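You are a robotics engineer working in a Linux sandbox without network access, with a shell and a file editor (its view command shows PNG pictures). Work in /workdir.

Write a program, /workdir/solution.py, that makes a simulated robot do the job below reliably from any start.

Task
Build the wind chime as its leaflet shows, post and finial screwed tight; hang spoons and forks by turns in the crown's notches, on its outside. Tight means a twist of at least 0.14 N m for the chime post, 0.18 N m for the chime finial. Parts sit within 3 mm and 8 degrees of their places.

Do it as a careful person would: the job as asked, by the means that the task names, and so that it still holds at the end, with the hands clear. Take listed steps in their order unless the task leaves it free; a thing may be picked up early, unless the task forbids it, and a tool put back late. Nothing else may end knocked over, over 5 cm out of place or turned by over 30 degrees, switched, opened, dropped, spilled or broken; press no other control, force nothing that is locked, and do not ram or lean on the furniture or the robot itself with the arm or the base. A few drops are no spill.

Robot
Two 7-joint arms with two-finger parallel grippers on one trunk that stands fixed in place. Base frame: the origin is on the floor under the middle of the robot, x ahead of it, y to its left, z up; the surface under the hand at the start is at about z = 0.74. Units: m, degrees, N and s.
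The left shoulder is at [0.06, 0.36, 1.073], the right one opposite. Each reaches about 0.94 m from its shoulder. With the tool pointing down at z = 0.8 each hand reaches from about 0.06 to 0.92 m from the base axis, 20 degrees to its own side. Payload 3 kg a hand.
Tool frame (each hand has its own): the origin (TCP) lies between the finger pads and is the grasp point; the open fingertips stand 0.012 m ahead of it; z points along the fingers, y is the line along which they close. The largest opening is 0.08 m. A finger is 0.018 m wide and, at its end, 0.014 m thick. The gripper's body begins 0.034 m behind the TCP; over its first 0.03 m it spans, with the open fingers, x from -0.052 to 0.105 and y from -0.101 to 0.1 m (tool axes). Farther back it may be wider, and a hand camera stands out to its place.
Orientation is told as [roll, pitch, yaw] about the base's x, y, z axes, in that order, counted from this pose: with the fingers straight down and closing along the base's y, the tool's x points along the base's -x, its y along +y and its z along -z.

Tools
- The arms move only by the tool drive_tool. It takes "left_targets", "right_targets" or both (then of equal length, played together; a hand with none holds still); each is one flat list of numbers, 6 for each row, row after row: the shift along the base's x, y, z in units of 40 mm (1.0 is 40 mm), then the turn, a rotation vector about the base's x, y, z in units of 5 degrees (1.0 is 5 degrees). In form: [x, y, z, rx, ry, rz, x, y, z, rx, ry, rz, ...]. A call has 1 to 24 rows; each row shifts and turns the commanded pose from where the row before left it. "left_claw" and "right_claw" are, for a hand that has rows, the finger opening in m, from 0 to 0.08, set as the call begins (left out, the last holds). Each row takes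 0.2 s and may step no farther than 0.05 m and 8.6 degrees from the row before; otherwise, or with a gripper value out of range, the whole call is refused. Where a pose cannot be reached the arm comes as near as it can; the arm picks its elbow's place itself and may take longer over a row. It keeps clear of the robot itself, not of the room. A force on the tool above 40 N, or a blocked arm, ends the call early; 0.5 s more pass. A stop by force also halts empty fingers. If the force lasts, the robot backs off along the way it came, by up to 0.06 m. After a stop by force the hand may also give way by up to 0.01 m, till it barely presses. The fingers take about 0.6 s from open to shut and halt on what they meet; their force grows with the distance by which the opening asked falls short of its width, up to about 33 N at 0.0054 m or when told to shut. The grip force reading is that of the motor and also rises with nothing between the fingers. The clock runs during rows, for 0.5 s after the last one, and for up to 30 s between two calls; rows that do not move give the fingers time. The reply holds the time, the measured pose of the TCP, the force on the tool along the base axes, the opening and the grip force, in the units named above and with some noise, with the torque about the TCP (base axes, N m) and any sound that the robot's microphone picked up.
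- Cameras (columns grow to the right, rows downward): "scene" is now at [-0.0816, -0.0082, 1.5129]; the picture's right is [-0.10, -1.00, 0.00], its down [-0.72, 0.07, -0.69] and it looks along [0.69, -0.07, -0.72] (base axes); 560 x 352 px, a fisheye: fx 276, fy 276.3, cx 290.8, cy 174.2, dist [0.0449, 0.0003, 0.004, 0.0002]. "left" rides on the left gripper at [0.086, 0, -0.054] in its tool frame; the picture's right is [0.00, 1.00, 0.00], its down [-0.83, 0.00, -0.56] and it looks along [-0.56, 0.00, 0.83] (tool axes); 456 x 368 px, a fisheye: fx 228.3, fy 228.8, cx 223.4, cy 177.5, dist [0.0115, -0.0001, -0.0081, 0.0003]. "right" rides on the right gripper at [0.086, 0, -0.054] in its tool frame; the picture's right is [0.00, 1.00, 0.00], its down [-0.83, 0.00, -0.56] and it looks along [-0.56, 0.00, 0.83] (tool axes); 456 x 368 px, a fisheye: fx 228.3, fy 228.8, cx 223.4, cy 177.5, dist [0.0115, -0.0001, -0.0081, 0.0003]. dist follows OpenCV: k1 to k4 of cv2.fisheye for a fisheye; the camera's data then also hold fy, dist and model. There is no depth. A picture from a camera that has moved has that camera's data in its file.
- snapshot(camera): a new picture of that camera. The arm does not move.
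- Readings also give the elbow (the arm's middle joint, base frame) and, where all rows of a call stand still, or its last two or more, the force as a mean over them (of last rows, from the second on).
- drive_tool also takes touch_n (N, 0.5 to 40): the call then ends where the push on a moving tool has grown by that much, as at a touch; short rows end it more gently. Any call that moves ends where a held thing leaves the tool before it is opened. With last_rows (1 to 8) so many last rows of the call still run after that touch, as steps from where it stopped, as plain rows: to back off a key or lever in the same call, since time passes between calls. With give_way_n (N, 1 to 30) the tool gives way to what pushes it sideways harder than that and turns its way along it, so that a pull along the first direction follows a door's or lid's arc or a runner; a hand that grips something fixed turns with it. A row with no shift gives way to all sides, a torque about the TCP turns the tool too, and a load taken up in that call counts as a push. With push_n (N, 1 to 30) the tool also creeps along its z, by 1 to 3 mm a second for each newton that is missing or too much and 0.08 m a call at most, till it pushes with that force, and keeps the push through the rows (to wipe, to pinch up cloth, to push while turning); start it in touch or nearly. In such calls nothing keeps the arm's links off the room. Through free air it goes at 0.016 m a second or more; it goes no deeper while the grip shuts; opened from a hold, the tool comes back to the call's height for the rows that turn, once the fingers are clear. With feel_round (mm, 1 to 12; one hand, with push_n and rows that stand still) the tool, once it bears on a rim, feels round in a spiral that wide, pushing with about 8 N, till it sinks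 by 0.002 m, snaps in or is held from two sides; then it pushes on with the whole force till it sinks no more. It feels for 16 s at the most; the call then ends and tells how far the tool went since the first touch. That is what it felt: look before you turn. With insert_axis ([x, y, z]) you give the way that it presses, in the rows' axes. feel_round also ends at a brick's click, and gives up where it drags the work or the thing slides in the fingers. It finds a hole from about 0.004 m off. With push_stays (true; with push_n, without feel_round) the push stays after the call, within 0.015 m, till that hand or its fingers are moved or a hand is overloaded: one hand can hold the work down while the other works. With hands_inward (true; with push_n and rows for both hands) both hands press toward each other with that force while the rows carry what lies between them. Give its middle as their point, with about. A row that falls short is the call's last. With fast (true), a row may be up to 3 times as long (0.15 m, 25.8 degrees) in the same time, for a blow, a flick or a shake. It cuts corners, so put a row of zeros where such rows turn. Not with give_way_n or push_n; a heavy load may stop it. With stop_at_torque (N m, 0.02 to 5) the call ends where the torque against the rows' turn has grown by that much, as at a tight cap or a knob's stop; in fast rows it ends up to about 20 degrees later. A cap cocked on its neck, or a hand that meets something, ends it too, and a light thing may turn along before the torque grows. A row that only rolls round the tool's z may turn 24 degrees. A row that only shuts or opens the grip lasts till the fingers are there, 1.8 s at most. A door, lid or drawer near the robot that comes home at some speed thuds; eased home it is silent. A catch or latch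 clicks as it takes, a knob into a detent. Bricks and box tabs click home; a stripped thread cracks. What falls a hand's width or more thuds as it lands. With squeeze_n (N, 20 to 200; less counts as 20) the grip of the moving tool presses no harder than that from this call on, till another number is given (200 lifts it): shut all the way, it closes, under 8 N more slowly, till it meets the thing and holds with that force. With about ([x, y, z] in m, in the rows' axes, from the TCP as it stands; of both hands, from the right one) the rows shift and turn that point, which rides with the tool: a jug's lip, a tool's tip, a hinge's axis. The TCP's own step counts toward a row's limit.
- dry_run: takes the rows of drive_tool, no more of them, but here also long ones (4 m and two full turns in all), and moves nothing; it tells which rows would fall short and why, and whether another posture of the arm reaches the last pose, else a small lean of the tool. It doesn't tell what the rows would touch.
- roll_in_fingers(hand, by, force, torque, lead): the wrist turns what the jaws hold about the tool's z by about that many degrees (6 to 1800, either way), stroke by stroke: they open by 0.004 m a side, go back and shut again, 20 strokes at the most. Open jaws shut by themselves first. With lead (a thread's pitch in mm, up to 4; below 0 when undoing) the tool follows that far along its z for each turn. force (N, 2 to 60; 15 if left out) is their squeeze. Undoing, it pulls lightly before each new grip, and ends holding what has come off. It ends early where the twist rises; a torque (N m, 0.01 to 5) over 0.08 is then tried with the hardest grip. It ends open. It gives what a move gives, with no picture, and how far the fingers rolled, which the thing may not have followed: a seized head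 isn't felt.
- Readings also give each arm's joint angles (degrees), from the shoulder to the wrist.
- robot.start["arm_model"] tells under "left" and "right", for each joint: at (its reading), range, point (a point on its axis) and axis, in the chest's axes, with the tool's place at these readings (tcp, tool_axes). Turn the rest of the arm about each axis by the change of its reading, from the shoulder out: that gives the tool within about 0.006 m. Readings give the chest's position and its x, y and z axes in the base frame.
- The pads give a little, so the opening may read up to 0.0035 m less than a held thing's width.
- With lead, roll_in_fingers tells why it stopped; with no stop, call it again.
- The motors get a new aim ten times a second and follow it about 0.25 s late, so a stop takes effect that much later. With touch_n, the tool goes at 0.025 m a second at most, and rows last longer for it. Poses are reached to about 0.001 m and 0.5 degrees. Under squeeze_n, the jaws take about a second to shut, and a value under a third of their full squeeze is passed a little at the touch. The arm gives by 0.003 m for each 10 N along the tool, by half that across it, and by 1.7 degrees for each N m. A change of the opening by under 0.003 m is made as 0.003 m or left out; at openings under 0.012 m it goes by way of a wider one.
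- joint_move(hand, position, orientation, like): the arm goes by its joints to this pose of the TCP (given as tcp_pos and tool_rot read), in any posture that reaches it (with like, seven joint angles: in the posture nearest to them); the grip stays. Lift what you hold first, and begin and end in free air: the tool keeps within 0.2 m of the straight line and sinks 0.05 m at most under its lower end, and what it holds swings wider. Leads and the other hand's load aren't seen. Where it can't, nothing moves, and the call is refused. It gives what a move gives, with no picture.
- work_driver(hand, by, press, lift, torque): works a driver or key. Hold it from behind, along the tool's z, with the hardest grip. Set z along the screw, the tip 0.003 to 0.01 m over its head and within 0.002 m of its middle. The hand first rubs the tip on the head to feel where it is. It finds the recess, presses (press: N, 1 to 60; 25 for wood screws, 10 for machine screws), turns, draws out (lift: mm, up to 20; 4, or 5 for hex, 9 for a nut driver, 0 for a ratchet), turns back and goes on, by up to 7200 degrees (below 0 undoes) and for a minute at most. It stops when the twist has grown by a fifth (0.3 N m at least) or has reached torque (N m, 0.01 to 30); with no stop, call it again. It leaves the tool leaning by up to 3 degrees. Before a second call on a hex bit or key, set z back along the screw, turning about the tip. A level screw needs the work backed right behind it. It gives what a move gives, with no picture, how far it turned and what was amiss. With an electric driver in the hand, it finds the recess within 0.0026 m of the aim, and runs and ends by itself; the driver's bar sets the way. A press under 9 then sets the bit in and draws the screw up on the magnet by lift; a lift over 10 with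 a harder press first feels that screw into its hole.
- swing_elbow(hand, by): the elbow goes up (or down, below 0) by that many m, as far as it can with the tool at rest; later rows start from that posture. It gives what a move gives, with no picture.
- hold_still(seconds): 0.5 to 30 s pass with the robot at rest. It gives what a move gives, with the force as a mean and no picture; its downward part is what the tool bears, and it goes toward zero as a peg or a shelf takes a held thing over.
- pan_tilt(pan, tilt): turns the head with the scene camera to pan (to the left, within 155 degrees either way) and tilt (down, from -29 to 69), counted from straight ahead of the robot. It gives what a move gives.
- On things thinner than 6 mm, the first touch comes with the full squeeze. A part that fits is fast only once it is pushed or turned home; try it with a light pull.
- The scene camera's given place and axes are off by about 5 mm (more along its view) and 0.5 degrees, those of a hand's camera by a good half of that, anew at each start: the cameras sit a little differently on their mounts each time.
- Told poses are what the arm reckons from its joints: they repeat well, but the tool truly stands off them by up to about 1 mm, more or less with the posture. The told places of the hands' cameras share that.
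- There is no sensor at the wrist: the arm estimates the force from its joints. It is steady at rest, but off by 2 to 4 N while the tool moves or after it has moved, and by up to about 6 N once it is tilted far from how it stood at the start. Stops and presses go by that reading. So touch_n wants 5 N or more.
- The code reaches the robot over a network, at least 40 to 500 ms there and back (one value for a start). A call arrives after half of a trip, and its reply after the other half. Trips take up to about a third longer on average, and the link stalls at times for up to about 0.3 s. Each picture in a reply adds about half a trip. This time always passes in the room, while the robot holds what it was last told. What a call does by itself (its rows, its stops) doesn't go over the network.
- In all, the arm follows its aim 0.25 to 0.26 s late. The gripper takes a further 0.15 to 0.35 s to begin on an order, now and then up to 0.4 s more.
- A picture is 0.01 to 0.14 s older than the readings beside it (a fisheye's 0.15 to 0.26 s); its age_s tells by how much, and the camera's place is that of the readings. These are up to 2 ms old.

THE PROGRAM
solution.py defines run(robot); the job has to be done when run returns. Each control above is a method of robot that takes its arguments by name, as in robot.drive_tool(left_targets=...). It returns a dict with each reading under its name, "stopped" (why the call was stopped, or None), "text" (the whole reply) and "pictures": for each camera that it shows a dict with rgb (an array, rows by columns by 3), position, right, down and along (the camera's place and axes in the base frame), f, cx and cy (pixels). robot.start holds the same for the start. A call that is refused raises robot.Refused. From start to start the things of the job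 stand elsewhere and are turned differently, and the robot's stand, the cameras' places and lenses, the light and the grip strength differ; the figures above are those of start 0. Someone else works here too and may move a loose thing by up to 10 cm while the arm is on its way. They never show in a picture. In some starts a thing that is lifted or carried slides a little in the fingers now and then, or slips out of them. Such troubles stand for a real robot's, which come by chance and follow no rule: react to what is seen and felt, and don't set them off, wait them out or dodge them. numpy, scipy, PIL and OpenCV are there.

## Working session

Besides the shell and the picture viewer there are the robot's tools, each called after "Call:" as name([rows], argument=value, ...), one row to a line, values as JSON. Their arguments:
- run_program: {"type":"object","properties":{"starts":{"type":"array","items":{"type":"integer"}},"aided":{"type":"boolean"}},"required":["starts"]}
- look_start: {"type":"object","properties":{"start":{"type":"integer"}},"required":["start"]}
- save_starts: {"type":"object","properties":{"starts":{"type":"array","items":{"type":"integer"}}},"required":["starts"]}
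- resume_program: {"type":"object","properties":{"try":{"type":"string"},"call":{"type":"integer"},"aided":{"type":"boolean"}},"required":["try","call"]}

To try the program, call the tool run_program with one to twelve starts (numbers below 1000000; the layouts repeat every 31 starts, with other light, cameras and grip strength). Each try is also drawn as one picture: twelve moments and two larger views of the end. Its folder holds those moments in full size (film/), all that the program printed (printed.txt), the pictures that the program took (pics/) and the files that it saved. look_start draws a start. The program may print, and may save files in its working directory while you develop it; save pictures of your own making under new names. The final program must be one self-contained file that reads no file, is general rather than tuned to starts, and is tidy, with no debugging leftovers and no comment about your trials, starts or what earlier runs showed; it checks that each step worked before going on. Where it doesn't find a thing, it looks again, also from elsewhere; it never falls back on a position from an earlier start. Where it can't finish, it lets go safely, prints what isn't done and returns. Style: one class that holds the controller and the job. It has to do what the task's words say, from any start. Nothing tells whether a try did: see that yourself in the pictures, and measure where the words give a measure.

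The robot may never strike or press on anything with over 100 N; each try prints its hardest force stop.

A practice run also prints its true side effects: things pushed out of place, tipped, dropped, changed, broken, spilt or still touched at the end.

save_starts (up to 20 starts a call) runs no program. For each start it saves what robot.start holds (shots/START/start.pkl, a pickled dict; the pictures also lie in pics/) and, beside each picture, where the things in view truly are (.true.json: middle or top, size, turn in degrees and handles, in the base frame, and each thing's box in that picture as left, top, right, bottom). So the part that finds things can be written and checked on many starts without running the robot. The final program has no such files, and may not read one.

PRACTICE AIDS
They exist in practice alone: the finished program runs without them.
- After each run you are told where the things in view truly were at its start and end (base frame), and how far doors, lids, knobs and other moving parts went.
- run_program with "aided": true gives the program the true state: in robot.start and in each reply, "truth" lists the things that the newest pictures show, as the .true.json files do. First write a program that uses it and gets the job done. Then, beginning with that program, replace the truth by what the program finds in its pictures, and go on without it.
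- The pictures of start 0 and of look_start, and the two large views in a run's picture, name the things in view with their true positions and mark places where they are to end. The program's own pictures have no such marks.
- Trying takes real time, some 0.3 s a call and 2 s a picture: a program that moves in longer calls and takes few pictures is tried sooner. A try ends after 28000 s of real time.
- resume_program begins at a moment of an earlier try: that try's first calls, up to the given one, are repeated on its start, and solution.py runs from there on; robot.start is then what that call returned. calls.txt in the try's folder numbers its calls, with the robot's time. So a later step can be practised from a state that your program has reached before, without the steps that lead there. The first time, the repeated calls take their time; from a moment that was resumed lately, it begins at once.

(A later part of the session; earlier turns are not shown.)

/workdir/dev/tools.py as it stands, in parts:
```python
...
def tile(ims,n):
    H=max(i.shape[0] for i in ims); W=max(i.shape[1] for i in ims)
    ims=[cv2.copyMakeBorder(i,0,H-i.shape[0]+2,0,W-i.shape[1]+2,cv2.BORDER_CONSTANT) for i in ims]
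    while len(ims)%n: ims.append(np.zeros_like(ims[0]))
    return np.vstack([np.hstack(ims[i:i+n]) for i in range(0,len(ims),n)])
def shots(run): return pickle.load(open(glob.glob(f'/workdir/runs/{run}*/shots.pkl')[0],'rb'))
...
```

Call:
run_program(starts=[0,1,2,3,4,5,6,7,8,9,10,11], aided=true)

```text
start 0: the program ran to its end; ended at 15 s after 18 calls; force stops 0; side effects: none; picture: runs/014_start0/film.png
truly, at the start (base frame, m): chime foot middle [0.718, -0.135, 0.757], turned 70.0 degrees; clapper disc middle [0.64, 0.195, 0.756], turned -90.0 degrees; copper tube middle [0.775, 0.215, 0.783], turned -90.0 degrees; chime bead middle [0.646, 0.282, 0.75], turned -10.0 degrees; copper crown middle [0.8, 0.09, 0.757], turned -90.0 degrees; chime bead middle [0.667, 0.327, 0.75], turned 177.0 degrees; chime dome middle [0.67, 0.065, 0.761], turned -90.0 degrees; chime spoon middle [0.702, -0.295, 0.831], turned -85.0 degrees; chime fork middle [0.784, -0.316, 0.831], turned -85.0 degrees; chime spoon middle [0.707, -0.349, 0.831], turned -85.0 degrees; chime fork middle [0.789, -0.37, 0.831], turned -85.0 degrees; chime spoon middle [0.711, -0.403, 0.831], turned -85.0 degrees; chime fork middle [0.794, -0.424, 0.831], turned -85.0 degrees; chime spoon middle [0.716, -0.457, 0.831], turned -85.0 degrees; chime fork middle [0.798, -0.478, 0.831], turned -85.0 degrees; chime post middle [0.845, 0.215, 0.864], turned -90.0 degrees
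truly, at the end (base frame, m): chime foot middle [0.718, -0.135, 0.757], turned 70.0 degrees; clapper disc middle [0.64, 0.195, 0.756], turned -90.0 degrees; copper tube middle [0.775, 0.215, 0.783], turned -90.0 degrees; chime bead middle [0.646, 0.282, 0.75], turned -10.0 degrees; copper crown middle [0.8, 0.09, 0.757], turned -90.0 degrees; chime bead middle [0.667, 0.327, 0.75], turned 177.0 degrees; chime dome middle [0.67, 0.065, 0.761], turned -90.0 degrees; chime spoon middle [0.702, -0.295, 0.831], turned -85.0 degrees; chime fork middle [0.784, -0.316, 0.831], turned -85.0 degrees; chime spoon middle [0.707, -0.349, 0.831], turned -85.0 degrees; chime fork middle [0.789, -0.37, 0.831], turned -85.0 degrees; chime spoon middle [0.711, -0.403, 0.831], turned -85.0 degrees; chime fork middle [0.794, -0.424, 0.831], turned -85.0 degrees; chime spoon middle [0.716, -0.457, 0.831], turned -85.0 degrees; chime fork middle [0.798, -0.478, 0.831], turned -85.0 degrees; chime post middle [0.845, 0.215, 0.864], turned -90.0 degrees
15.1 23.0 25.6

start 1: the program ran to its end; ended at 18 s after 18 calls; force stops 0; side effects: none; picture: runs/014_start1/film.png
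truly, at the start (base frame, m): chime foot middle [0.782, -0.082, 0.757], turned -112.0 degrees; clapper disc middle [0.64, 0.245, 0.756], turned -90.0 degrees; copper tube middle [0.775, 0.265, 0.783], turned -90.0 degrees; chime bead middle [0.601, 0.356, 0.75], turned -62.0 degrees; copper crown middle [0.8, 0.14, 0.757], turned -90.0 degrees; chime bead middle [0.558, 0.167, 0.75], turned -101.0 degrees; chime dome middle [0.67, 0.115, 0.761], turned -90.0 degrees; chime spoon middle [0.66, -0.266, 0.831], turned -84.0 degrees; chime fork middle [0.743, -0.285, 0.831], turned -84.0 degrees; chime spoon middle [0.666, -0.319, 0.831], turned -84.0 degrees; chime fork middle [0.748, -0.339, 0.831], turned -84.0 degrees; chime spoon middle [0.671, -0.373, 0.831], turned -84.0 degrees; chime fork middle [0.754, -0.392, 0.831], turned -84.0 degrees; chime spoon middle [0.677, -0.427, 0.831], turned -84.0 degrees; chime fork middle [0.76, -0.446, 0.831], turned -84.0 degrees; chime post middle [0.845, 0.265, 0.864], turned -90.0 degrees
truly, at the end (base frame, m): chime foot middle [0.782, -0.082, 0.757], turned -112.0 degrees; clapper disc middle [0.64, 0.245, 0.756], turned -90.0 degrees; copper tube middle [0.775, 0.265, 0.783], turned -90.0 degrees; chime bead middle [0.601, 0.356, 0.75], turned -62.0 degrees; copper crown middle [0.8, 0.14, 0.757], turned -90.0 degrees; chime bead middle [0.558, 0.167, 0.75], turned -101.0 degrees; chime dome middle [0.67, 0.115, 0.761], turned -90.0 degrees; chime spoon middle [0.66, -0.266, 0.831], turned -84.0 degrees; chime fork middle [0.743, -0.285, 0.831], turned -84.0 degrees; chime spoon middle [0.666, -0.319, 0.831], turned -84.0 degrees; chime fork middle [0.748, -0.339, 0.831], turned -84.0 degrees; chime spoon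 middle [0.671, -0.373, 0.831], turned -84.0 degrees; chime fork middle [0.754, -0.392, 0.831], turned -84.0 degrees; chime spoon middle [0.677, -0.427, 0.831], turned -84.0 degrees; chime fork middle [0.76, -0.446, 0.831], turned -84.0 degrees; chime post middle [0.845, 0.265, 0.864], turned -90.0 degrees
17.1 25.9 24.9

start 2: the program ran to its end; ended at 16 s after 18 calls; force stops 0; side effects: none; picture: runs/014_start2/film.png
truly, at the start (base frame, m): chime foot middle [0.774, -0.035, 0.757], turned 63.0 degrees; clapper disc middle [0.654, 0.303, 0.756], turned -107.0 degrees; copper tube middle [0.825, 0.315, 0.783], turned -90.0 degrees; chime bead middle [0.768, 0.315, 0.758], turned -90.0 degrees; copper crown middle [0.85, 0.19, 0.757], turned -90.0 degrees; chime bead middle [0.718, 0.391, 0.75], turned -24.0 degrees; chime dome middle [0.735, 0.197, 0.761], turned -2.0 degrees; chime spoon middle [0.709, -0.187, 0.831], turned -88.0 degrees; chime fork middle [0.79, -0.212, 0.831], turned -88.0 degrees; chime spoon middle [0.71, -0.241, 0.831], turned -88.0 degrees; chime fork middle [0.791, -0.266, 0.831], turned -88.0 degrees; chime spoon middle [0.712, -0.295, 0.831], turned -88.0 degrees; chime fork middle [0.793, -0.32, 0.831], turned -88.0 degrees; chime spoon middle [0.714, -0.349, 0.831], turned -88.0 degrees; chime fork middle [0.795, -0.374, 0.831], turned -88.0 degrees; chime post middle [0.895, 0.315, 0.864], turned -90.0 degrees
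truly, at the end (base frame, m): chime foot middle [0.774, -0.035, 0.757], turned 63.0 degrees; clapper disc middle [0.654, 0.303, 0.756], turned -107.0 degrees; copper tube middle [0.825, 0.315, 0.783], turned -90.0 degrees; chime bead middle [0.768, 0.315, 0.758], turned -90.0 degrees; copper crown middle [0.85, 0.19, 0.757], turned -90.0 degrees; chime bead middle [0.718, 0.391, 0.75], turned -24.0 degrees; chime dome middle [0.735, 0.197, 0.761], turned -2.0 degrees; chime spoon middle [0.709, -0.187, 0.831], turned -88.0 degrees; chime fork middle [0.79, -0.212, 0.831], turned -88.0 degrees; chime spoon middle [0.71, -0.241, 0.831], turned -88.0 degrees; chime fork middle [0.791, -0.266, 0.831], turned -88.0 degrees; chime spoon middle [0.712, -0.295, 0.831], turned -88.0 degrees; chime fork middle [0.793, -0.32, 0.831], turned -88.0 degrees; chime spoon middle [0.714, -0.349, 0.831], turned -88.0 degrees; chime fork middle [0.795, -0.374, 0.831], turned -88.0 degrees; chime post middle [0.895, 0.315, 0.864], turned -90.0 degrees
15.4 16.3 18.4

start 3: the program ran to its end; ended at 17 s after 18 calls; force stops 0; side effects: none; picture: runs/014_start3/film.png
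truly, at the start (base frame, m): chime foot middle [0.794, -0.169, 0.757], turned -95.0 degrees; clapper disc middle [0.694, 0.263, 0.748], turned 96.0 degrees; copper tube middle [0.772, 0.15, 0.783], turned -91.0 degrees; chime bead middle [0.608, 0.217, 0.75], turned 95.0 degrees; copper crown middle [0.795, 0.025, 0.757], turned -91.0 degrees; chime bead middle [0.669, 0.146, 0.758], turned 4.0 degrees; chime dome middle [0.664, 0.002, 0.761], turned -91.0 degrees; chime spoon middle [0.683, -0.36, 0.831], turned -118.0 degrees; chime fork middle [0.741, -0.422, 0.831], turned -118.0 degrees; chime spoon middle [0.658, -0.408, 0.831], turned -118.0 degrees; chime fork middle [0.716, -0.47, 0.831], turned -118.0 degrees; chime spoon middle [0.633, -0.456, 0.831], turned -118.0 degrees; chime fork middle [0.691, -0.518, 0.831], turned -118.0 degrees; chime spoon middle [0.608, -0.504, 0.831], turned -118.0 degrees; chime fork middle [0.666, -0.566, 0.831], turned -118.0 degrees; chime post middle [0.842, 0.149, 0.864], turned -91.0 degrees
truly, at the end (base frame, m): chime foot middle [0.794, -0.169, 0.757], turned -95.0 degrees; clapper disc middle [0.694, 0.263, 0.748], turned 96.0 degrees; copper tube middle [0.772, 0.15, 0.783], turned -91.0 degrees; chime bead middle [0.608, 0.217, 0.75], turned 95.0 degrees; copper crown middle [0.795, 0.025, 0.757], turned -91.0 degrees; chime bead middle [0.669, 0.146, 0.758], turned 4.0 degrees; chime dome middle [0.664, 0.002, 0.761], turned -91.0 degrees; chime spoon middle [0.683, -0.36, 0.831], turned -118.0 degrees; chime fork middle [0.741, -0.422, 0.831], turned -118.0 degrees; chime spoon middle [0.658, -0.408, 0.831], turned -118.0 degrees; chime fork middle [0.716, -0.47, 0.831], turned -118.0 degrees; chime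 spoon middle [0.633, -0.456, 0.831], turned -118.0 degrees; chime fork middle [0.691, -0.518, 0.831], turned -118.0 degrees; chime spoon middle [0.608, -0.504, 0.831], turned -118.0 degrees; chime fork middle [0.666, -0.566, 0.831], turned -118.0 degrees; chime post middle [0.842, 0.149, 0.864], turned -91.0 degrees
16.2 25.9 22.8

start 4: the program ran to its end; ended at 17 s after 18 calls; force stops 0; side effects: none; picture: runs/014_start4/film.png
truly, at the start (base frame, m): chime foot middle [0.781, -0.027, 0.757], turned -145.0 degrees; clapper disc middle [0.619, 0.351, 0.755], turned -4.0 degrees; copper tube middle [0.824, 0.323, 0.783], turned -88.0 degrees; chime bead middle [0.761, 0.423, 0.75], turned 64.0 degrees; copper crown middle [0.853, 0.199, 0.757], turned -88.0 degrees; chime bead middle [0.66, 0.218, 0.758], turned -88.0 degrees; chime dome middle [0.724, 0.17, 0.761], turned -88.0 degrees; chime spoon middle [0.774, -0.214, 0.831], turned -90.0 degrees; chime fork middle [0.854, -0.241, 0.831], turned -90.0 degrees; chime spoon middle [0.774, -0.268, 0.831], turned -90.0 degrees; chime fork middle [0.855, -0.295, 0.831], turned -90.0 degrees; chime spoon middle [0.775, -0.322, 0.831], turned -90.0 degrees; chime fork middle [0.855, -0.349, 0.831], turned -90.0 degrees; chime spoon middle [0.775, -0.376, 0.831], turned -90.0 degrees; chime fork middle [0.856, -0.403, 0.831], turned -90.0 degrees; chime post middle [0.894, 0.325, 0.864], turned -88.0 degrees
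truly, at the end (base frame, m): chime foot middle [0.781, -0.027, 0.757], turned -145.0 degrees; clapper disc middle [0.619, 0.351, 0.755], turned -4.0 degrees; copper tube middle [0.824, 0.323, 0.783], turned -88.0 degrees; chime bead middle [0.761, 0.423, 0.75], turned 64.0 degrees; copper crown middle [0.853, 0.199, 0.757], turned -88.0 degrees; chime bead middle [0.66, 0.218, 0.758], turned -88.0 degrees; chime dome middle [0.724, 0.17, 0.761], turned -88.0 degrees; chime spoon middle [0.774, -0.214, 0.831], turned -90.0 degrees; chime fork middle [0.854, -0.241, 0.831], turned -90.0 degrees; chime spoon middle [0.774, -0.268, 0.831], turned -90.0 degrees; chime fork middle [0.855, -0.295, 0.831], turned -90.0 degrees; chime spoon middle [0.775, -0.322, 0.831], turned -90.0 degrees; chime fork middle [0.855, -0.349, 0.831], turned -90.0 degrees; chime spoon middle [0.775, -0.376, 0.831], turned -90.0 degrees; chime fork middle [0.856, -0.403, 0.831], turned -90.0 degrees; chime post middle [0.894, 0.325, 0.864], turned -88.0 degrees
17.1 30.7 31.7

start 5: the program ran to its end; ended at 15 s after 18 calls; force stops 0; side effects: none; picture: runs/014_start5/film.png
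truly, at the start (base frame, m): chime foot middle [0.763, -0.027, 0.757], turned 87.0 degrees; clapper disc middle [0.596, 0.314, 0.756], turned -95.0 degrees; copper tube middle [0.772, 0.337, 0.783], turned -75.0 degrees; chime bead middle [0.672, 0.237, 0.758], turned 16.0 degrees; copper crown middle [0.827, 0.222, 0.757], turned -75.0 degrees; chime bead middle [0.716, 0.298, 0.758], turned -102.0 degrees; chime dome middle [0.708, 0.165, 0.761], turned -75.0 degrees; chime spoon middle [0.715, -0.178, 0.831], turned -95.0 degrees; chime fork middle [0.793, -0.212, 0.831], turned -95.0 degrees; chime spoon middle [0.711, -0.231, 0.831], turned -95.0 degrees; chime fork middle [0.788, -0.266, 0.831], turned -95.0 degrees; chime spoon middle [0.706, -0.285, 0.831], turned -95.0 degrees; chime fork middle [0.783, -0.32, 0.831], turned -95.0 degrees; chime spoon middle [0.701, -0.339, 0.831], turned -95.0 degrees; chime fork middle [0.779, -0.374, 0.831], turned -95.0 degrees; chime post middle [0.839, 0.355, 0.864], turned -75.0 degrees
truly, at the end (base frame, m): chime foot middle [0.763, -0.027, 0.757], turned 87.0 degrees; clapper disc middle [0.596, 0.314, 0.756], turned -95.0 degrees; copper tube middle [0.772, 0.337, 0.783], turned -75.0 degrees; chime bead middle [0.672, 0.237, 0.758], turned 16.0 degrees; copper crown middle [0.827, 0.222, 0.757], turned -75.0 degrees; chime bead middle [0.716, 0.298, 0.758], turned -102.0 degrees; chime dome middle [0.708, 0.165, 0.761], turned -75.0 degrees; chime spoon middle [0.715, -0.178, 0.831], turned -95.0 degrees; chime fork middle [0.793, -0.212, 0.831], turned -95.0 degrees; chime spoon middle [0.711, -0.231, 0.831], turned -95.0 degrees; chime fork middle [0.788, -0.266, 0.831], turned -95.0 degrees; chime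 spoon middle [0.706, -0.285, 0.831], turned -95.0 degrees; chime fork middle [0.783, -0.32, 0.831], turned -95.0 degrees; chime spoon middle [0.701, -0.339, 0.831], turned -95.0 degrees; chime fork middle [0.779, -0.374, 0.831], turned -95.0 degrees; chime post middle [0.839, 0.355, 0.864], turned -75.0 degrees
14.9 19.5 19.1

start 6: the program ran to its end; ended at 15 s after 18 calls; force stops 0; side effects: none; picture: runs/014_start6/film.png
truly, at the start (base frame, m): chime foot middle [0.772, -0.114, 0.757], turned 113.0 degrees; clapper disc middle [0.594, 0.221, 0.756], turned -23.0 degrees; copper tube middle [0.775, 0.215, 0.783], turned -90.0 degrees; chime bead middle [0.645, 0.321, 0.75], turned -67.0 degrees; copper crown middle [0.8, 0.09, 0.757], turned -90.0 degrees; chime bead middle [0.681, 0.142, 0.758], turned -108.0 degrees; chime dome middle [0.67, 0.065, 0.761], turned -90.0 degrees; chime spoon middle [0.675, -0.307, 0.831], turned -64.0 degrees; chime fork middle [0.759, -0.298, 0.831], turned -64.0 degrees; chime spoon middle [0.698, -0.356, 0.831], turned -64.0 degrees; chime fork middle [0.783, -0.347, 0.831], turned -64.0 degrees; chime spoon middle [0.722, -0.405, 0.831], turned -64.0 degrees; chime fork middle [0.806, -0.396, 0.831], turned -64.0 degrees; chime spoon middle [0.745, -0.454, 0.831], turned -64.0 degrees; chime fork middle [0.829, -0.444, 0.831], turned -64.0 degrees; chime post middle [0.845, 0.215, 0.864], turned -90.0 degrees
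truly, at the end (base frame, m): chime foot middle [0.772, -0.114, 0.757], turned 113.0 degrees; clapper disc middle [0.594, 0.221, 0.756], turned -23.0 degrees; copper tube middle [0.775, 0.215, 0.783], turned -90.0 degrees; chime bead middle [0.645, 0.321, 0.75], turned -67.0 degrees; copper crown middle [0.8, 0.09, 0.757], turned -90.0 degrees; chime bead middle [0.681, 0.142, 0.758], turned -108.0 degrees; chime dome middle [0.67, 0.065, 0.761], turned -90.0 degrees; chime spoon middle [0.675, -0.307, 0.831], turned -64.0 degrees; chime fork middle [0.759, -0.298, 0.831], turned -64.0 degrees; chime spoon middle [0.698, -0.356, 0.831], turned -64.0 degrees; chime fork middle [0.783, -0.347, 0.831], turned -64.0 degrees; chime spoon middle [0.722, -0.405, 0.831], turned -64.0 degrees; chime fork middle [0.806, -0.396, 0.831], turned -64.0 degrees; chime spoon middle [0.745, -0.454, 0.831], turned -64.0 degrees; chime fork middle [0.829, -0.444, 0.831], turned -64.0 degrees; chime post middle [0.845, 0.215, 0.864], turned -90.0 degrees
15.2 28.8 27.0

start 7: the program ran to its end; ended at 22 s after 18 calls; force stops 0; side effects: none; picture: runs/014_start7/film.png
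truly, at the start (base frame, m): chime foot middle [0.757, -0.097, 0.757], turned 97.0 degrees; clapper disc middle [0.635, 0.278, 0.756], turned 57.0 degrees; copper tube middle [0.775, 0.265, 0.783], turned -90.0 degrees; chime bead middle [0.718, 0.265, 0.758], turned -90.0 degrees; copper crown middle [0.8, 0.14, 0.757], turned -90.0 degrees; chime bead middle [0.564, 0.18, 0.75], turned 32.0 degrees; chime dome middle [0.67, 0.115, 0.761], turned -90.0 degrees; chime spoon middle [0.667, -0.238, 0.831], turned -83.0 degrees; chime fork middle [0.75, -0.255, 0.831], turned -83.0 degrees; chime spoon middle [0.674, -0.291, 0.831], turned -83.0 degrees; chime fork middle [0.757, -0.309, 0.831], turned -83.0 degrees; chime spoon middle [0.68, -0.345, 0.831], turned -83.0 degrees; chime fork middle [0.763, -0.363, 0.831], turned -83.0 degrees; chime spoon middle [0.687, -0.398, 0.831], turned -83.0 degrees; chime fork middle [0.77, -0.416, 0.831], turned -83.0 degrees; chime post middle [0.845, 0.265, 0.864], turned -90.0 degrees
truly, at the end (base frame, m): chime foot middle [0.757, -0.097, 0.757], turned 97.0 degrees; clapper disc middle [0.635, 0.278, 0.756], turned 57.0 degrees; copper tube middle [0.775, 0.265, 0.783], turned -90.0 degrees; chime bead middle [0.718, 0.265, 0.758], turned -90.0 degrees; copper crown middle [0.8, 0.14, 0.757], turned -90.0 degrees; chime bead middle [0.564, 0.18, 0.75], turned 32.0 degrees; chime dome middle [0.67, 0.115, 0.761], turned -90.0 degrees; chime spoon middle [0.667, -0.238, 0.831], turned -83.0 degrees; chime fork middle [0.75, -0.255, 0.831], turned -83.0 degrees; chime spoon middle [0.674, -0.291, 0.831], turned -83.0 degrees; chime fork middle [0.757, -0.309, 0.831], turned -83.0 degrees; chime spoon middle [0.68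, -0.345, 0.831], turned -83.0 degrees; chime fork middle [0.763, -0.363, 0.831], turned -83.0 degrees; chime spoon middle [0.687, -0.398, 0.831], turned -83.0 degrees; chime fork middle [0.77, -0.416, 0.831], turned -83.0 degrees; chime post middle [0.845, 0.265, 0.864], turned -90.0 degrees
21.0 15.0 14.2

start 8: the program ran to its end; ended at 17 s after 18 calls; force stops 0; side effects: none; picture: runs/014_start8/film.png
truly, at the start (base frame, m): chime foot middle [0.771, -0.024, 0.757], turned -60.0 degrees; clapper disc middle [0.592, 0.292, 0.756], turned 14.0 degrees; copper tube middle [0.775, 0.315, 0.783], turned -90.0 degrees; chime bead middle [0.688, 0.401, 0.75], turned 133.0 degrees; copper crown middle [0.8, 0.19, 0.757], turned -90.0 degrees; chime bead middle [0.618, 0.428, 0.75], turned 60.0 degrees; chime dome middle [0.67, 0.165, 0.761], turned -90.0 degrees; chime spoon middle [0.733, -0.225, 0.831], turned -109.0 degrees; chime fork middle [0.799, -0.277, 0.831], turned -109.0 degrees; chime spoon middle [0.715, -0.276, 0.831], turned -109.0 degrees; chime fork middle [0.782, -0.328, 0.831], turned -109.0 degrees; chime spoon middle [0.698, -0.327, 0.831], turned -109.0 degrees; chime fork middle [0.764, -0.379, 0.831], turned -109.0 degrees; chime spoon middle [0.68, -0.378, 0.831], turned -109.0 degrees; chime fork middle [0.746, -0.43, 0.831], turned -109.0 degrees; chime post middle [0.845, 0.315, 0.864], turned -90.0 degrees
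truly, at the end (base frame, m): chime foot middle [0.771, -0.024, 0.757], turned -60.0 degrees; clapper disc middle [0.592, 0.292, 0.756], turned 14.0 degrees; copper tube middle [0.775, 0.315, 0.783], turned -90.0 degrees; chime bead middle [0.688, 0.401, 0.75], turned 133.0 degrees; copper crown middle [0.8, 0.19, 0.757], turned -90.0 degrees; chime bead middle [0.618, 0.428, 0.75], turned 60.0 degrees; chime dome middle [0.67, 0.165, 0.761], turned -90.0 degrees; chime spoon middle [0.733, -0.225, 0.831], turned -109.0 degrees; chime fork middle [0.799, -0.277, 0.831], turned -109.0 degrees; chime spoon middle [0.715, -0.276, 0.831], turned -109.0 degrees; chime fork middle [0.782, -0.328, 0.831], turned -109.0 degrees; chime spoon middle [0.698, -0.327, 0.831], turned -109.0 degrees; chime fork middle [0.764, -0.379, 0.831], turned -109.0 degrees; chime spoon middle [0.68, -0.378, 0.831], turned -109.0 degrees; chime fork middle [0.746, -0.43, 0.831], turned -109.0 degrees; chime post middle [0.845, 0.315, 0.864], turned -90.0 degrees
17.1 25.1 24.8

start 9: the program ran to its end; ended at 21 s after 18 calls; force stops 0; side effects: none; picture: runs/014_start9/film.png
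truly, at the start (base frame, m): chime foot middle [0.712, -0.096, 0.757], turned -179.0 degrees; clapper disc middle [0.581, 0.291, 0.756], turned 46.0 degrees; copper tube middle [0.775, 0.265, 0.783], turned -90.0 degrees; chime bead middle [0.69, 0.344, 0.75], turned -158.0 degrees; copper crown middle [0.8, 0.14, 0.757], turned -90.0 degrees; chime bead middle [0.582, 0.19, 0.758], turned -122.0 degrees; chime dome middle [0.67, 0.115, 0.761], turned -90.0 degrees; chime spoon middle [0.69, -0.239, 0.831], turned -112.0 degrees; chime fork middle [0.753, -0.295, 0.831], turned -112.0 degrees; chime spoon middle [0.669, -0.289, 0.831], turned -112.0 degrees; chime fork middle [0.733, -0.345, 0.831], turned -112.0 degrees; chime spoon middle [0.649, -0.339, 0.831], turned -112.0 degrees; chime fork middle [0.713, -0.395, 0.831], turned -112.0 degrees; chime spoon middle [0.629, -0.389, 0.831], turned -112.0 degrees; chime fork middle [0.693, -0.445, 0.831], turned -112.0 degrees; chime post middle [0.845, 0.265, 0.864], turned -90.0 degrees
truly, at the end (base frame, m): chime foot middle [0.712, -0.096, 0.757], turned -179.0 degrees; clapper disc middle [0.581, 0.291, 0.756], turned 46.0 degrees; copper tube middle [0.775, 0.265, 0.783], turned -90.0 degrees; chime bead middle [0.69, 0.344, 0.75], turned -158.0 degrees; copper crown middle [0.8, 0.14, 0.757], turned -90.0 degrees; chime bead middle [0.582, 0.19, 0.758], turned -122.0 degrees; chime dome middle [0.67, 0.115, 0.761], turned -90.0 degrees; chime spoon middle [0.69, -0.239, 0.831], turned -112.0 degrees; chime fork middle [0.753, -0.295, 0.831], turned -112.0 degrees; chime spoon middle [0.669, -0.289, 0.831], turned -112.0 degrees; chime fork middle [0.733, -0.345, 0.831], turned -112.0 degrees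; chime spoon middle [0.649, -0.339, 0.831], turned -112.0 degrees; chime fork middle [0.713, -0.395, 0.831], turned -112.0 degrees; chime spoon middle [0.629, -0.389, 0.831], turned -112.0 degrees; chime fork middle [0.693, -0.445, 0.831], turned -112.0 degrees; chime post middle [0.845, 0.265, 0.864], turned -90.0 degrees
20.0 23.5 22.8

start 10: the program ran to its end; ended at 24 s after 18 calls; force stops 0; side effects: none; picture: runs/014_start10/film.png
truly, at the start (base frame, m): chime foot middle [0.761, -0.163, 0.757], turned -170.0 degrees; clapper disc middle [0.66, 0.146, 0.756], turned -139.0 degrees; copper tube middle [0.825, 0.165, 0.783], turned -90.0 degrees; chime bead middle [0.768, 0.165, 0.758], turned -90.0 degrees; copper crown middle [0.85, 0.04, 0.757], turned -90.0 degrees; chime bead middle [0.738, 0.245, 0.75], turned -52.0 degrees; chime dome middle [0.72, 0.015, 0.761], turned -90.0 degrees; chime spoon middle [0.748, -0.343, 0.831], turned -117.0 degrees; chime fork middle [0.806, -0.405, 0.831], turned -117.0 degrees; chime spoon middle [0.723, -0.391, 0.831], turned -117.0 degrees; chime fork middle [0.781, -0.453, 0.831], turned -117.0 degrees; chime spoon middle [0.698, -0.439, 0.831], turned -117.0 degrees; chime fork middle [0.756, -0.501, 0.831], turned -117.0 degrees; chime spoon middle [0.673, -0.487, 0.831], turned -117.0 degrees; chime fork middle [0.731, -0.549, 0.831], turned -117.0 degrees; chime post middle [0.895, 0.165, 0.864], turned -90.0 degrees
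truly, at the end (base frame, m): chime foot middle [0.761, -0.163, 0.757], turned -170.0 degrees; clapper disc middle [0.66, 0.146, 0.756], turned -139.0 degrees; copper tube middle [0.825, 0.165, 0.783], turned -90.0 degrees; chime bead middle [0.768, 0.165, 0.758], turned -90.0 degrees; copper crown middle [0.85, 0.04, 0.757], turned -90.0 degrees; chime bead middle [0.738, 0.245, 0.75], turned -52.0 degrees; chime dome middle [0.72, 0.015, 0.761], turned -90.0 degrees; chime spoon middle [0.748, -0.343, 0.831], turned -117.0 degrees; chime fork middle [0.806, -0.405, 0.831], turned -117.0 degrees; chime spoon middle [0.723, -0.391, 0.831], turned -117.0 degrees; chime fork middle [0.781, -0.453, 0.831], turned -117.0 degrees; chime spoon middle [0.698, -0.439, 0.831], turned -117.0 degrees; chime fork middle [0.756, -0.501, 0.831], turned -117.0 degrees; chime spoon middle [0.673, -0.487, 0.831], turned -117.0 degrees; chime fork middle [0.731, -0.549, 0.831], turned -117.0 degrees; chime post middle [0.895, 0.165, 0.864], turned -90.0 degrees
22.2 31.5 30.4

start 11: the program ran to its end; ended at 19 s after 18 calls; force stops 0; side effects: none; picture: runs/014_start11/film.png
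truly, at the start (base frame, m): chime foot middle [0.725, -0.126, 0.757], turned 35.0 degrees; clapper disc middle [0.697, 0.261, 0.755], turned 91.0 degrees; copper tube middle [0.775, 0.215, 0.783], turned -90.0 degrees; chime bead middle [0.664, 0.131, 0.758], turned 113.0 degrees; copper crown middle [0.8, 0.09, 0.757], turned -90.0 degrees; chime bead middle [0.658, 0.175, 0.758], turned -154.0 degrees; chime dome middle [0.67, 0.065, 0.761], turned -90.0 degrees; chime spoon middle [0.628, -0.285, 0.831], turned -86.0 degrees; chime fork middle [0.71, -0.308, 0.831], turned -86.0 degrees; chime spoon middle [0.632, -0.339, 0.831], turned -86.0 degrees; chime fork middle [0.714, -0.362, 0.831], turned -86.0 degrees; chime spoon middle [0.635, -0.393, 0.831], turned -86.0 degrees; chime fork middle [0.717, -0.416, 0.831], turned -86.0 degrees; chime spoon middle [0.639, -0.447, 0.831], turned -86.0 degrees; chime fork middle [0.721, -0.47, 0.831], turned -86.0 degrees; chime post middle [0.845, 0.215, 0.864], turned -90.0 degrees
truly, at the end (base frame, m): chime foot middle [0.725, -0.126, 0.757], turned 35.0 degrees; clapper disc middle [0.697, 0.261, 0.755], turned 91.0 degrees; copper tube middle [0.775, 0.215, 0.783], turned -90.0 degrees; chime bead middle [0.664, 0.131, 0.758], turned 113.0 degrees; copper crown middle [0.8, 0.09, 0.757], turned -90.0 degrees; chime bead middle [0.658, 0.175, 0.758], turned -154.0 degrees; chime dome middle [0.67, 0.065, 0.761], turned -90.0 degrees; chime spoon middle [0.628, -0.285, 0.831], turned -86.0 degrees; chime fork middle [0.71, -0.308, 0.831], turned -86.0 degrees; chime spoon middle [0.632, -0.339, 0.831], turned -86.0 degrees; chime fork middle [0.714, -0.362, 0.831], turned -86.0 degrees; chime spoon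 middle [0.635, -0.393, 0.831], turned -86.0 degrees; chime fork middle [0.717, -0.416, 0.831], turned -86.0 degrees; chime spoon middle [0.639, -0.447, 0.831], turned -86.0 degrees; chime fork middle [0.721, -0.47, 0.831], turned -86.0 degrees; chime post middle [0.845, 0.215, 0.864], turned -90.0 degrees
18.4 14.6 15.8
```

```bash
cd /workdir; ls runs
```

```text
003_start1
004_start0
005_start0
006_start0
007_start0
008_start0
009_start0
010_start0
011_start0
012_start0
013_start0
014_start0
014_start1
014_start10
014_start11
014_start2
014_start3
014_start4
014_start5
014_start6
014_start7
014_start8
014_start9
```

```bash
cd /workdir
python3 -c "
import sys; sys.path.insert(0,'dev')
from tools import *
S=pickle.load(open('runs/014_start4/shots.pkl','rb'))
ims=[np.ascontiguousarray(p['rgb'][::-1,::-1,::-1]) for t,c,p,r in S if c=='left']+[np.ascontiguousarray(p['rgb'][::-1,::-1,::-1]) for t,c,p,r in S if c=='right']
cv2.imwrite('tmp/a.png',tile(ims,4))
"
```

```text
(no output)
```

View /workdir/tmp/a.png

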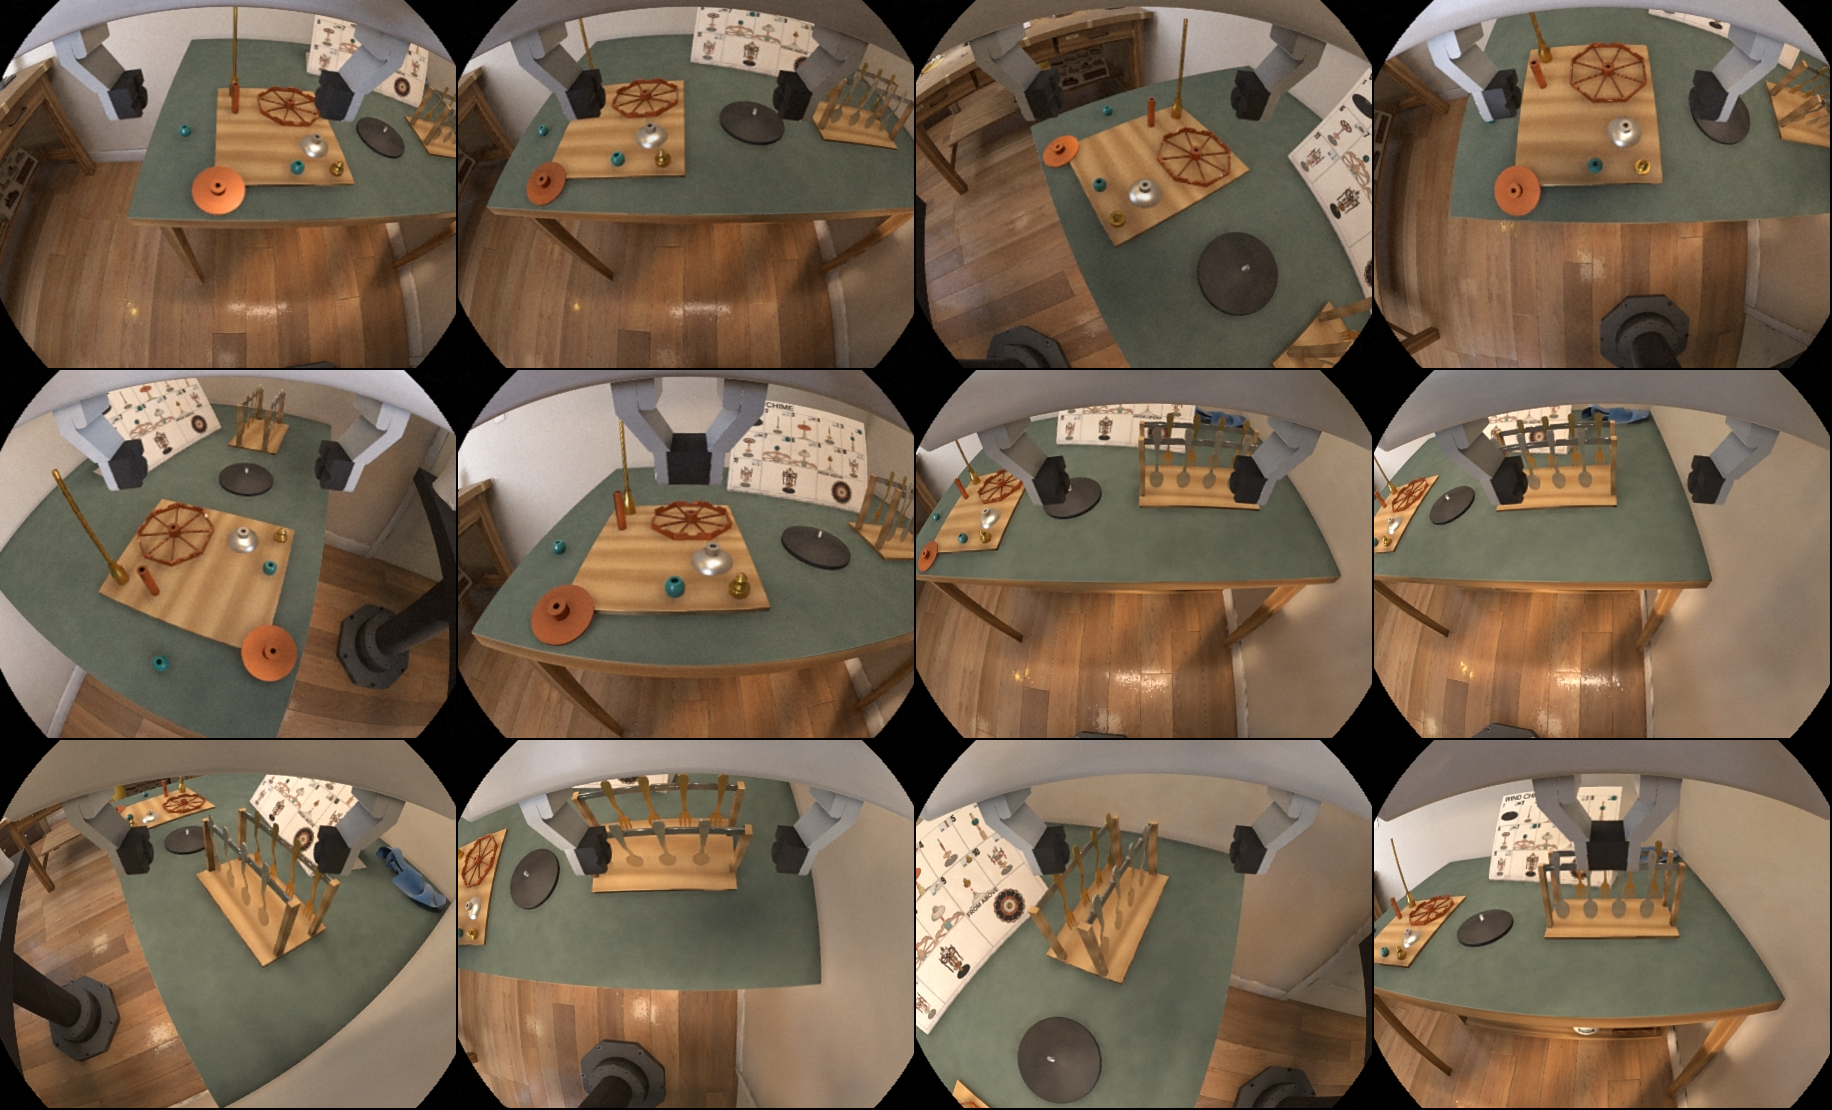

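```bash
cd /workdir && python3 -c "
import sys; sys.path.insert(0,'dev')
from tools import *
ims=[]
for s in range(12):
    S=pickle.load(open(f'runs/014_start{s}/shots.pkl','rb'))
    p=[p for t,c,p,r in S if c=='left' and t=='s3'][0]
    ims.append(np.ascontiguousarray(p['rgb'][::-1,::-1,::-1][:260]))
cv2.imwrite('tmp/a.png',tile(ims,4))
"
```

```text
(no output)
```

View /workdir/tmp/a.png

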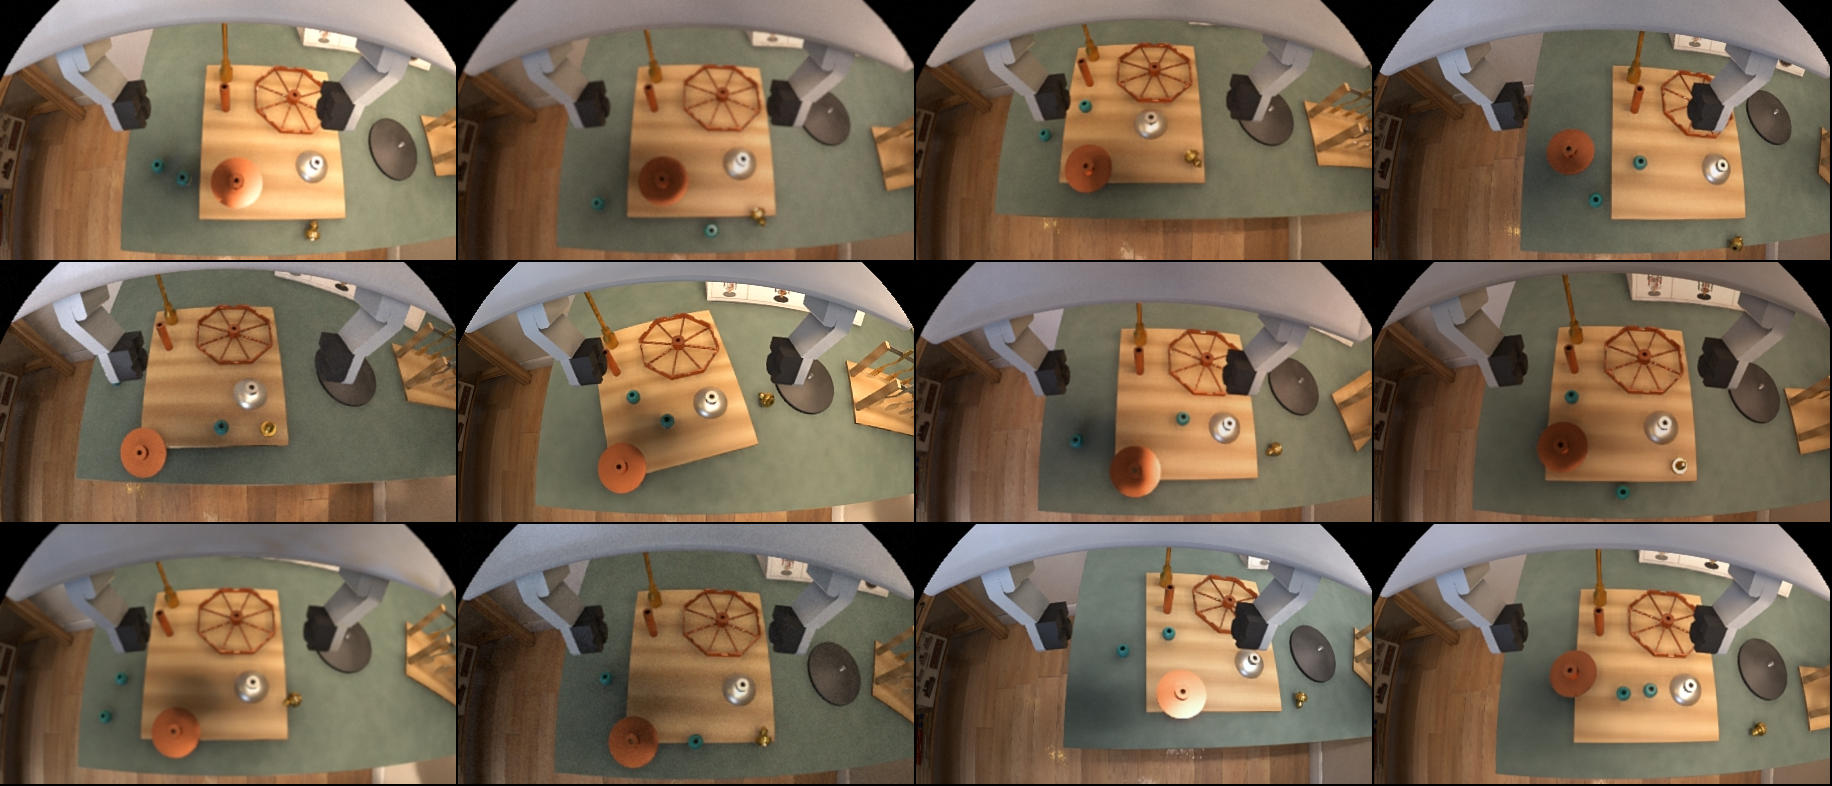

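```bash
cd /workdir && python3 -c "
import sys; sys.path.insert(0,'dev')
from tools import *
S=shots('012'); print([(t,c) for t,c,p,r in S])
ims=[cv2.resize(np.ascontiguousarray(p['rgb'][::-1,::-1,::-1][20:230,110:350]),None,fx=1.9,fy=1.9,interpolation=cv2.INTER_CUBIC) for t,c,p,r in S if t in('disc0','disc2','tube0','tube2','bead0','bead2','crown0','crown2','dome0','dome2')]
cv2.imwrite('tmp/a.png',tile(ims,4))
"
```

```text
[('sock', 'left'), ('sock', 'left'), ('tr', 'left'), ('tr', 'left'), ('tr', 'left'), ('tr', 'left'), ('tr', 'left'), ('disc0', 'left'), ('disc1', 'left'), ('disc2', 'left'), ('disc3', 'left'), ('tr', 'left'), ('tube0', 'left'), ('tube1', 'left'), ('tube2', 'left'), ('tube3', 'left'), ('tr', 'left'), ('bead0', 'left'), ('bead1', 'left'), ('bead2', 'left'), ('bead3', 'left'), ('tr', 'left'), ('crown0', 'left'), ('crown1', 'left'), ('crown2', 'left'), ('crown3', 'left'), ('tr', 'left'), ('bead0', 'left'), ('bead1', 'left'), ('bead2', 'left'), ('bead3', 'left'), ('tr', 'left'), ('dome0', 'left'), ('dome1', 'left'), ('dome2', 'left'), ('dome3', 'left'), ('tr', 'left'), ('stack', 'left'), ('stack', 'left'), ('tr', 'left'), ('tr', 'left'), ('tr', 'left'), ('tr', 'left')]
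```

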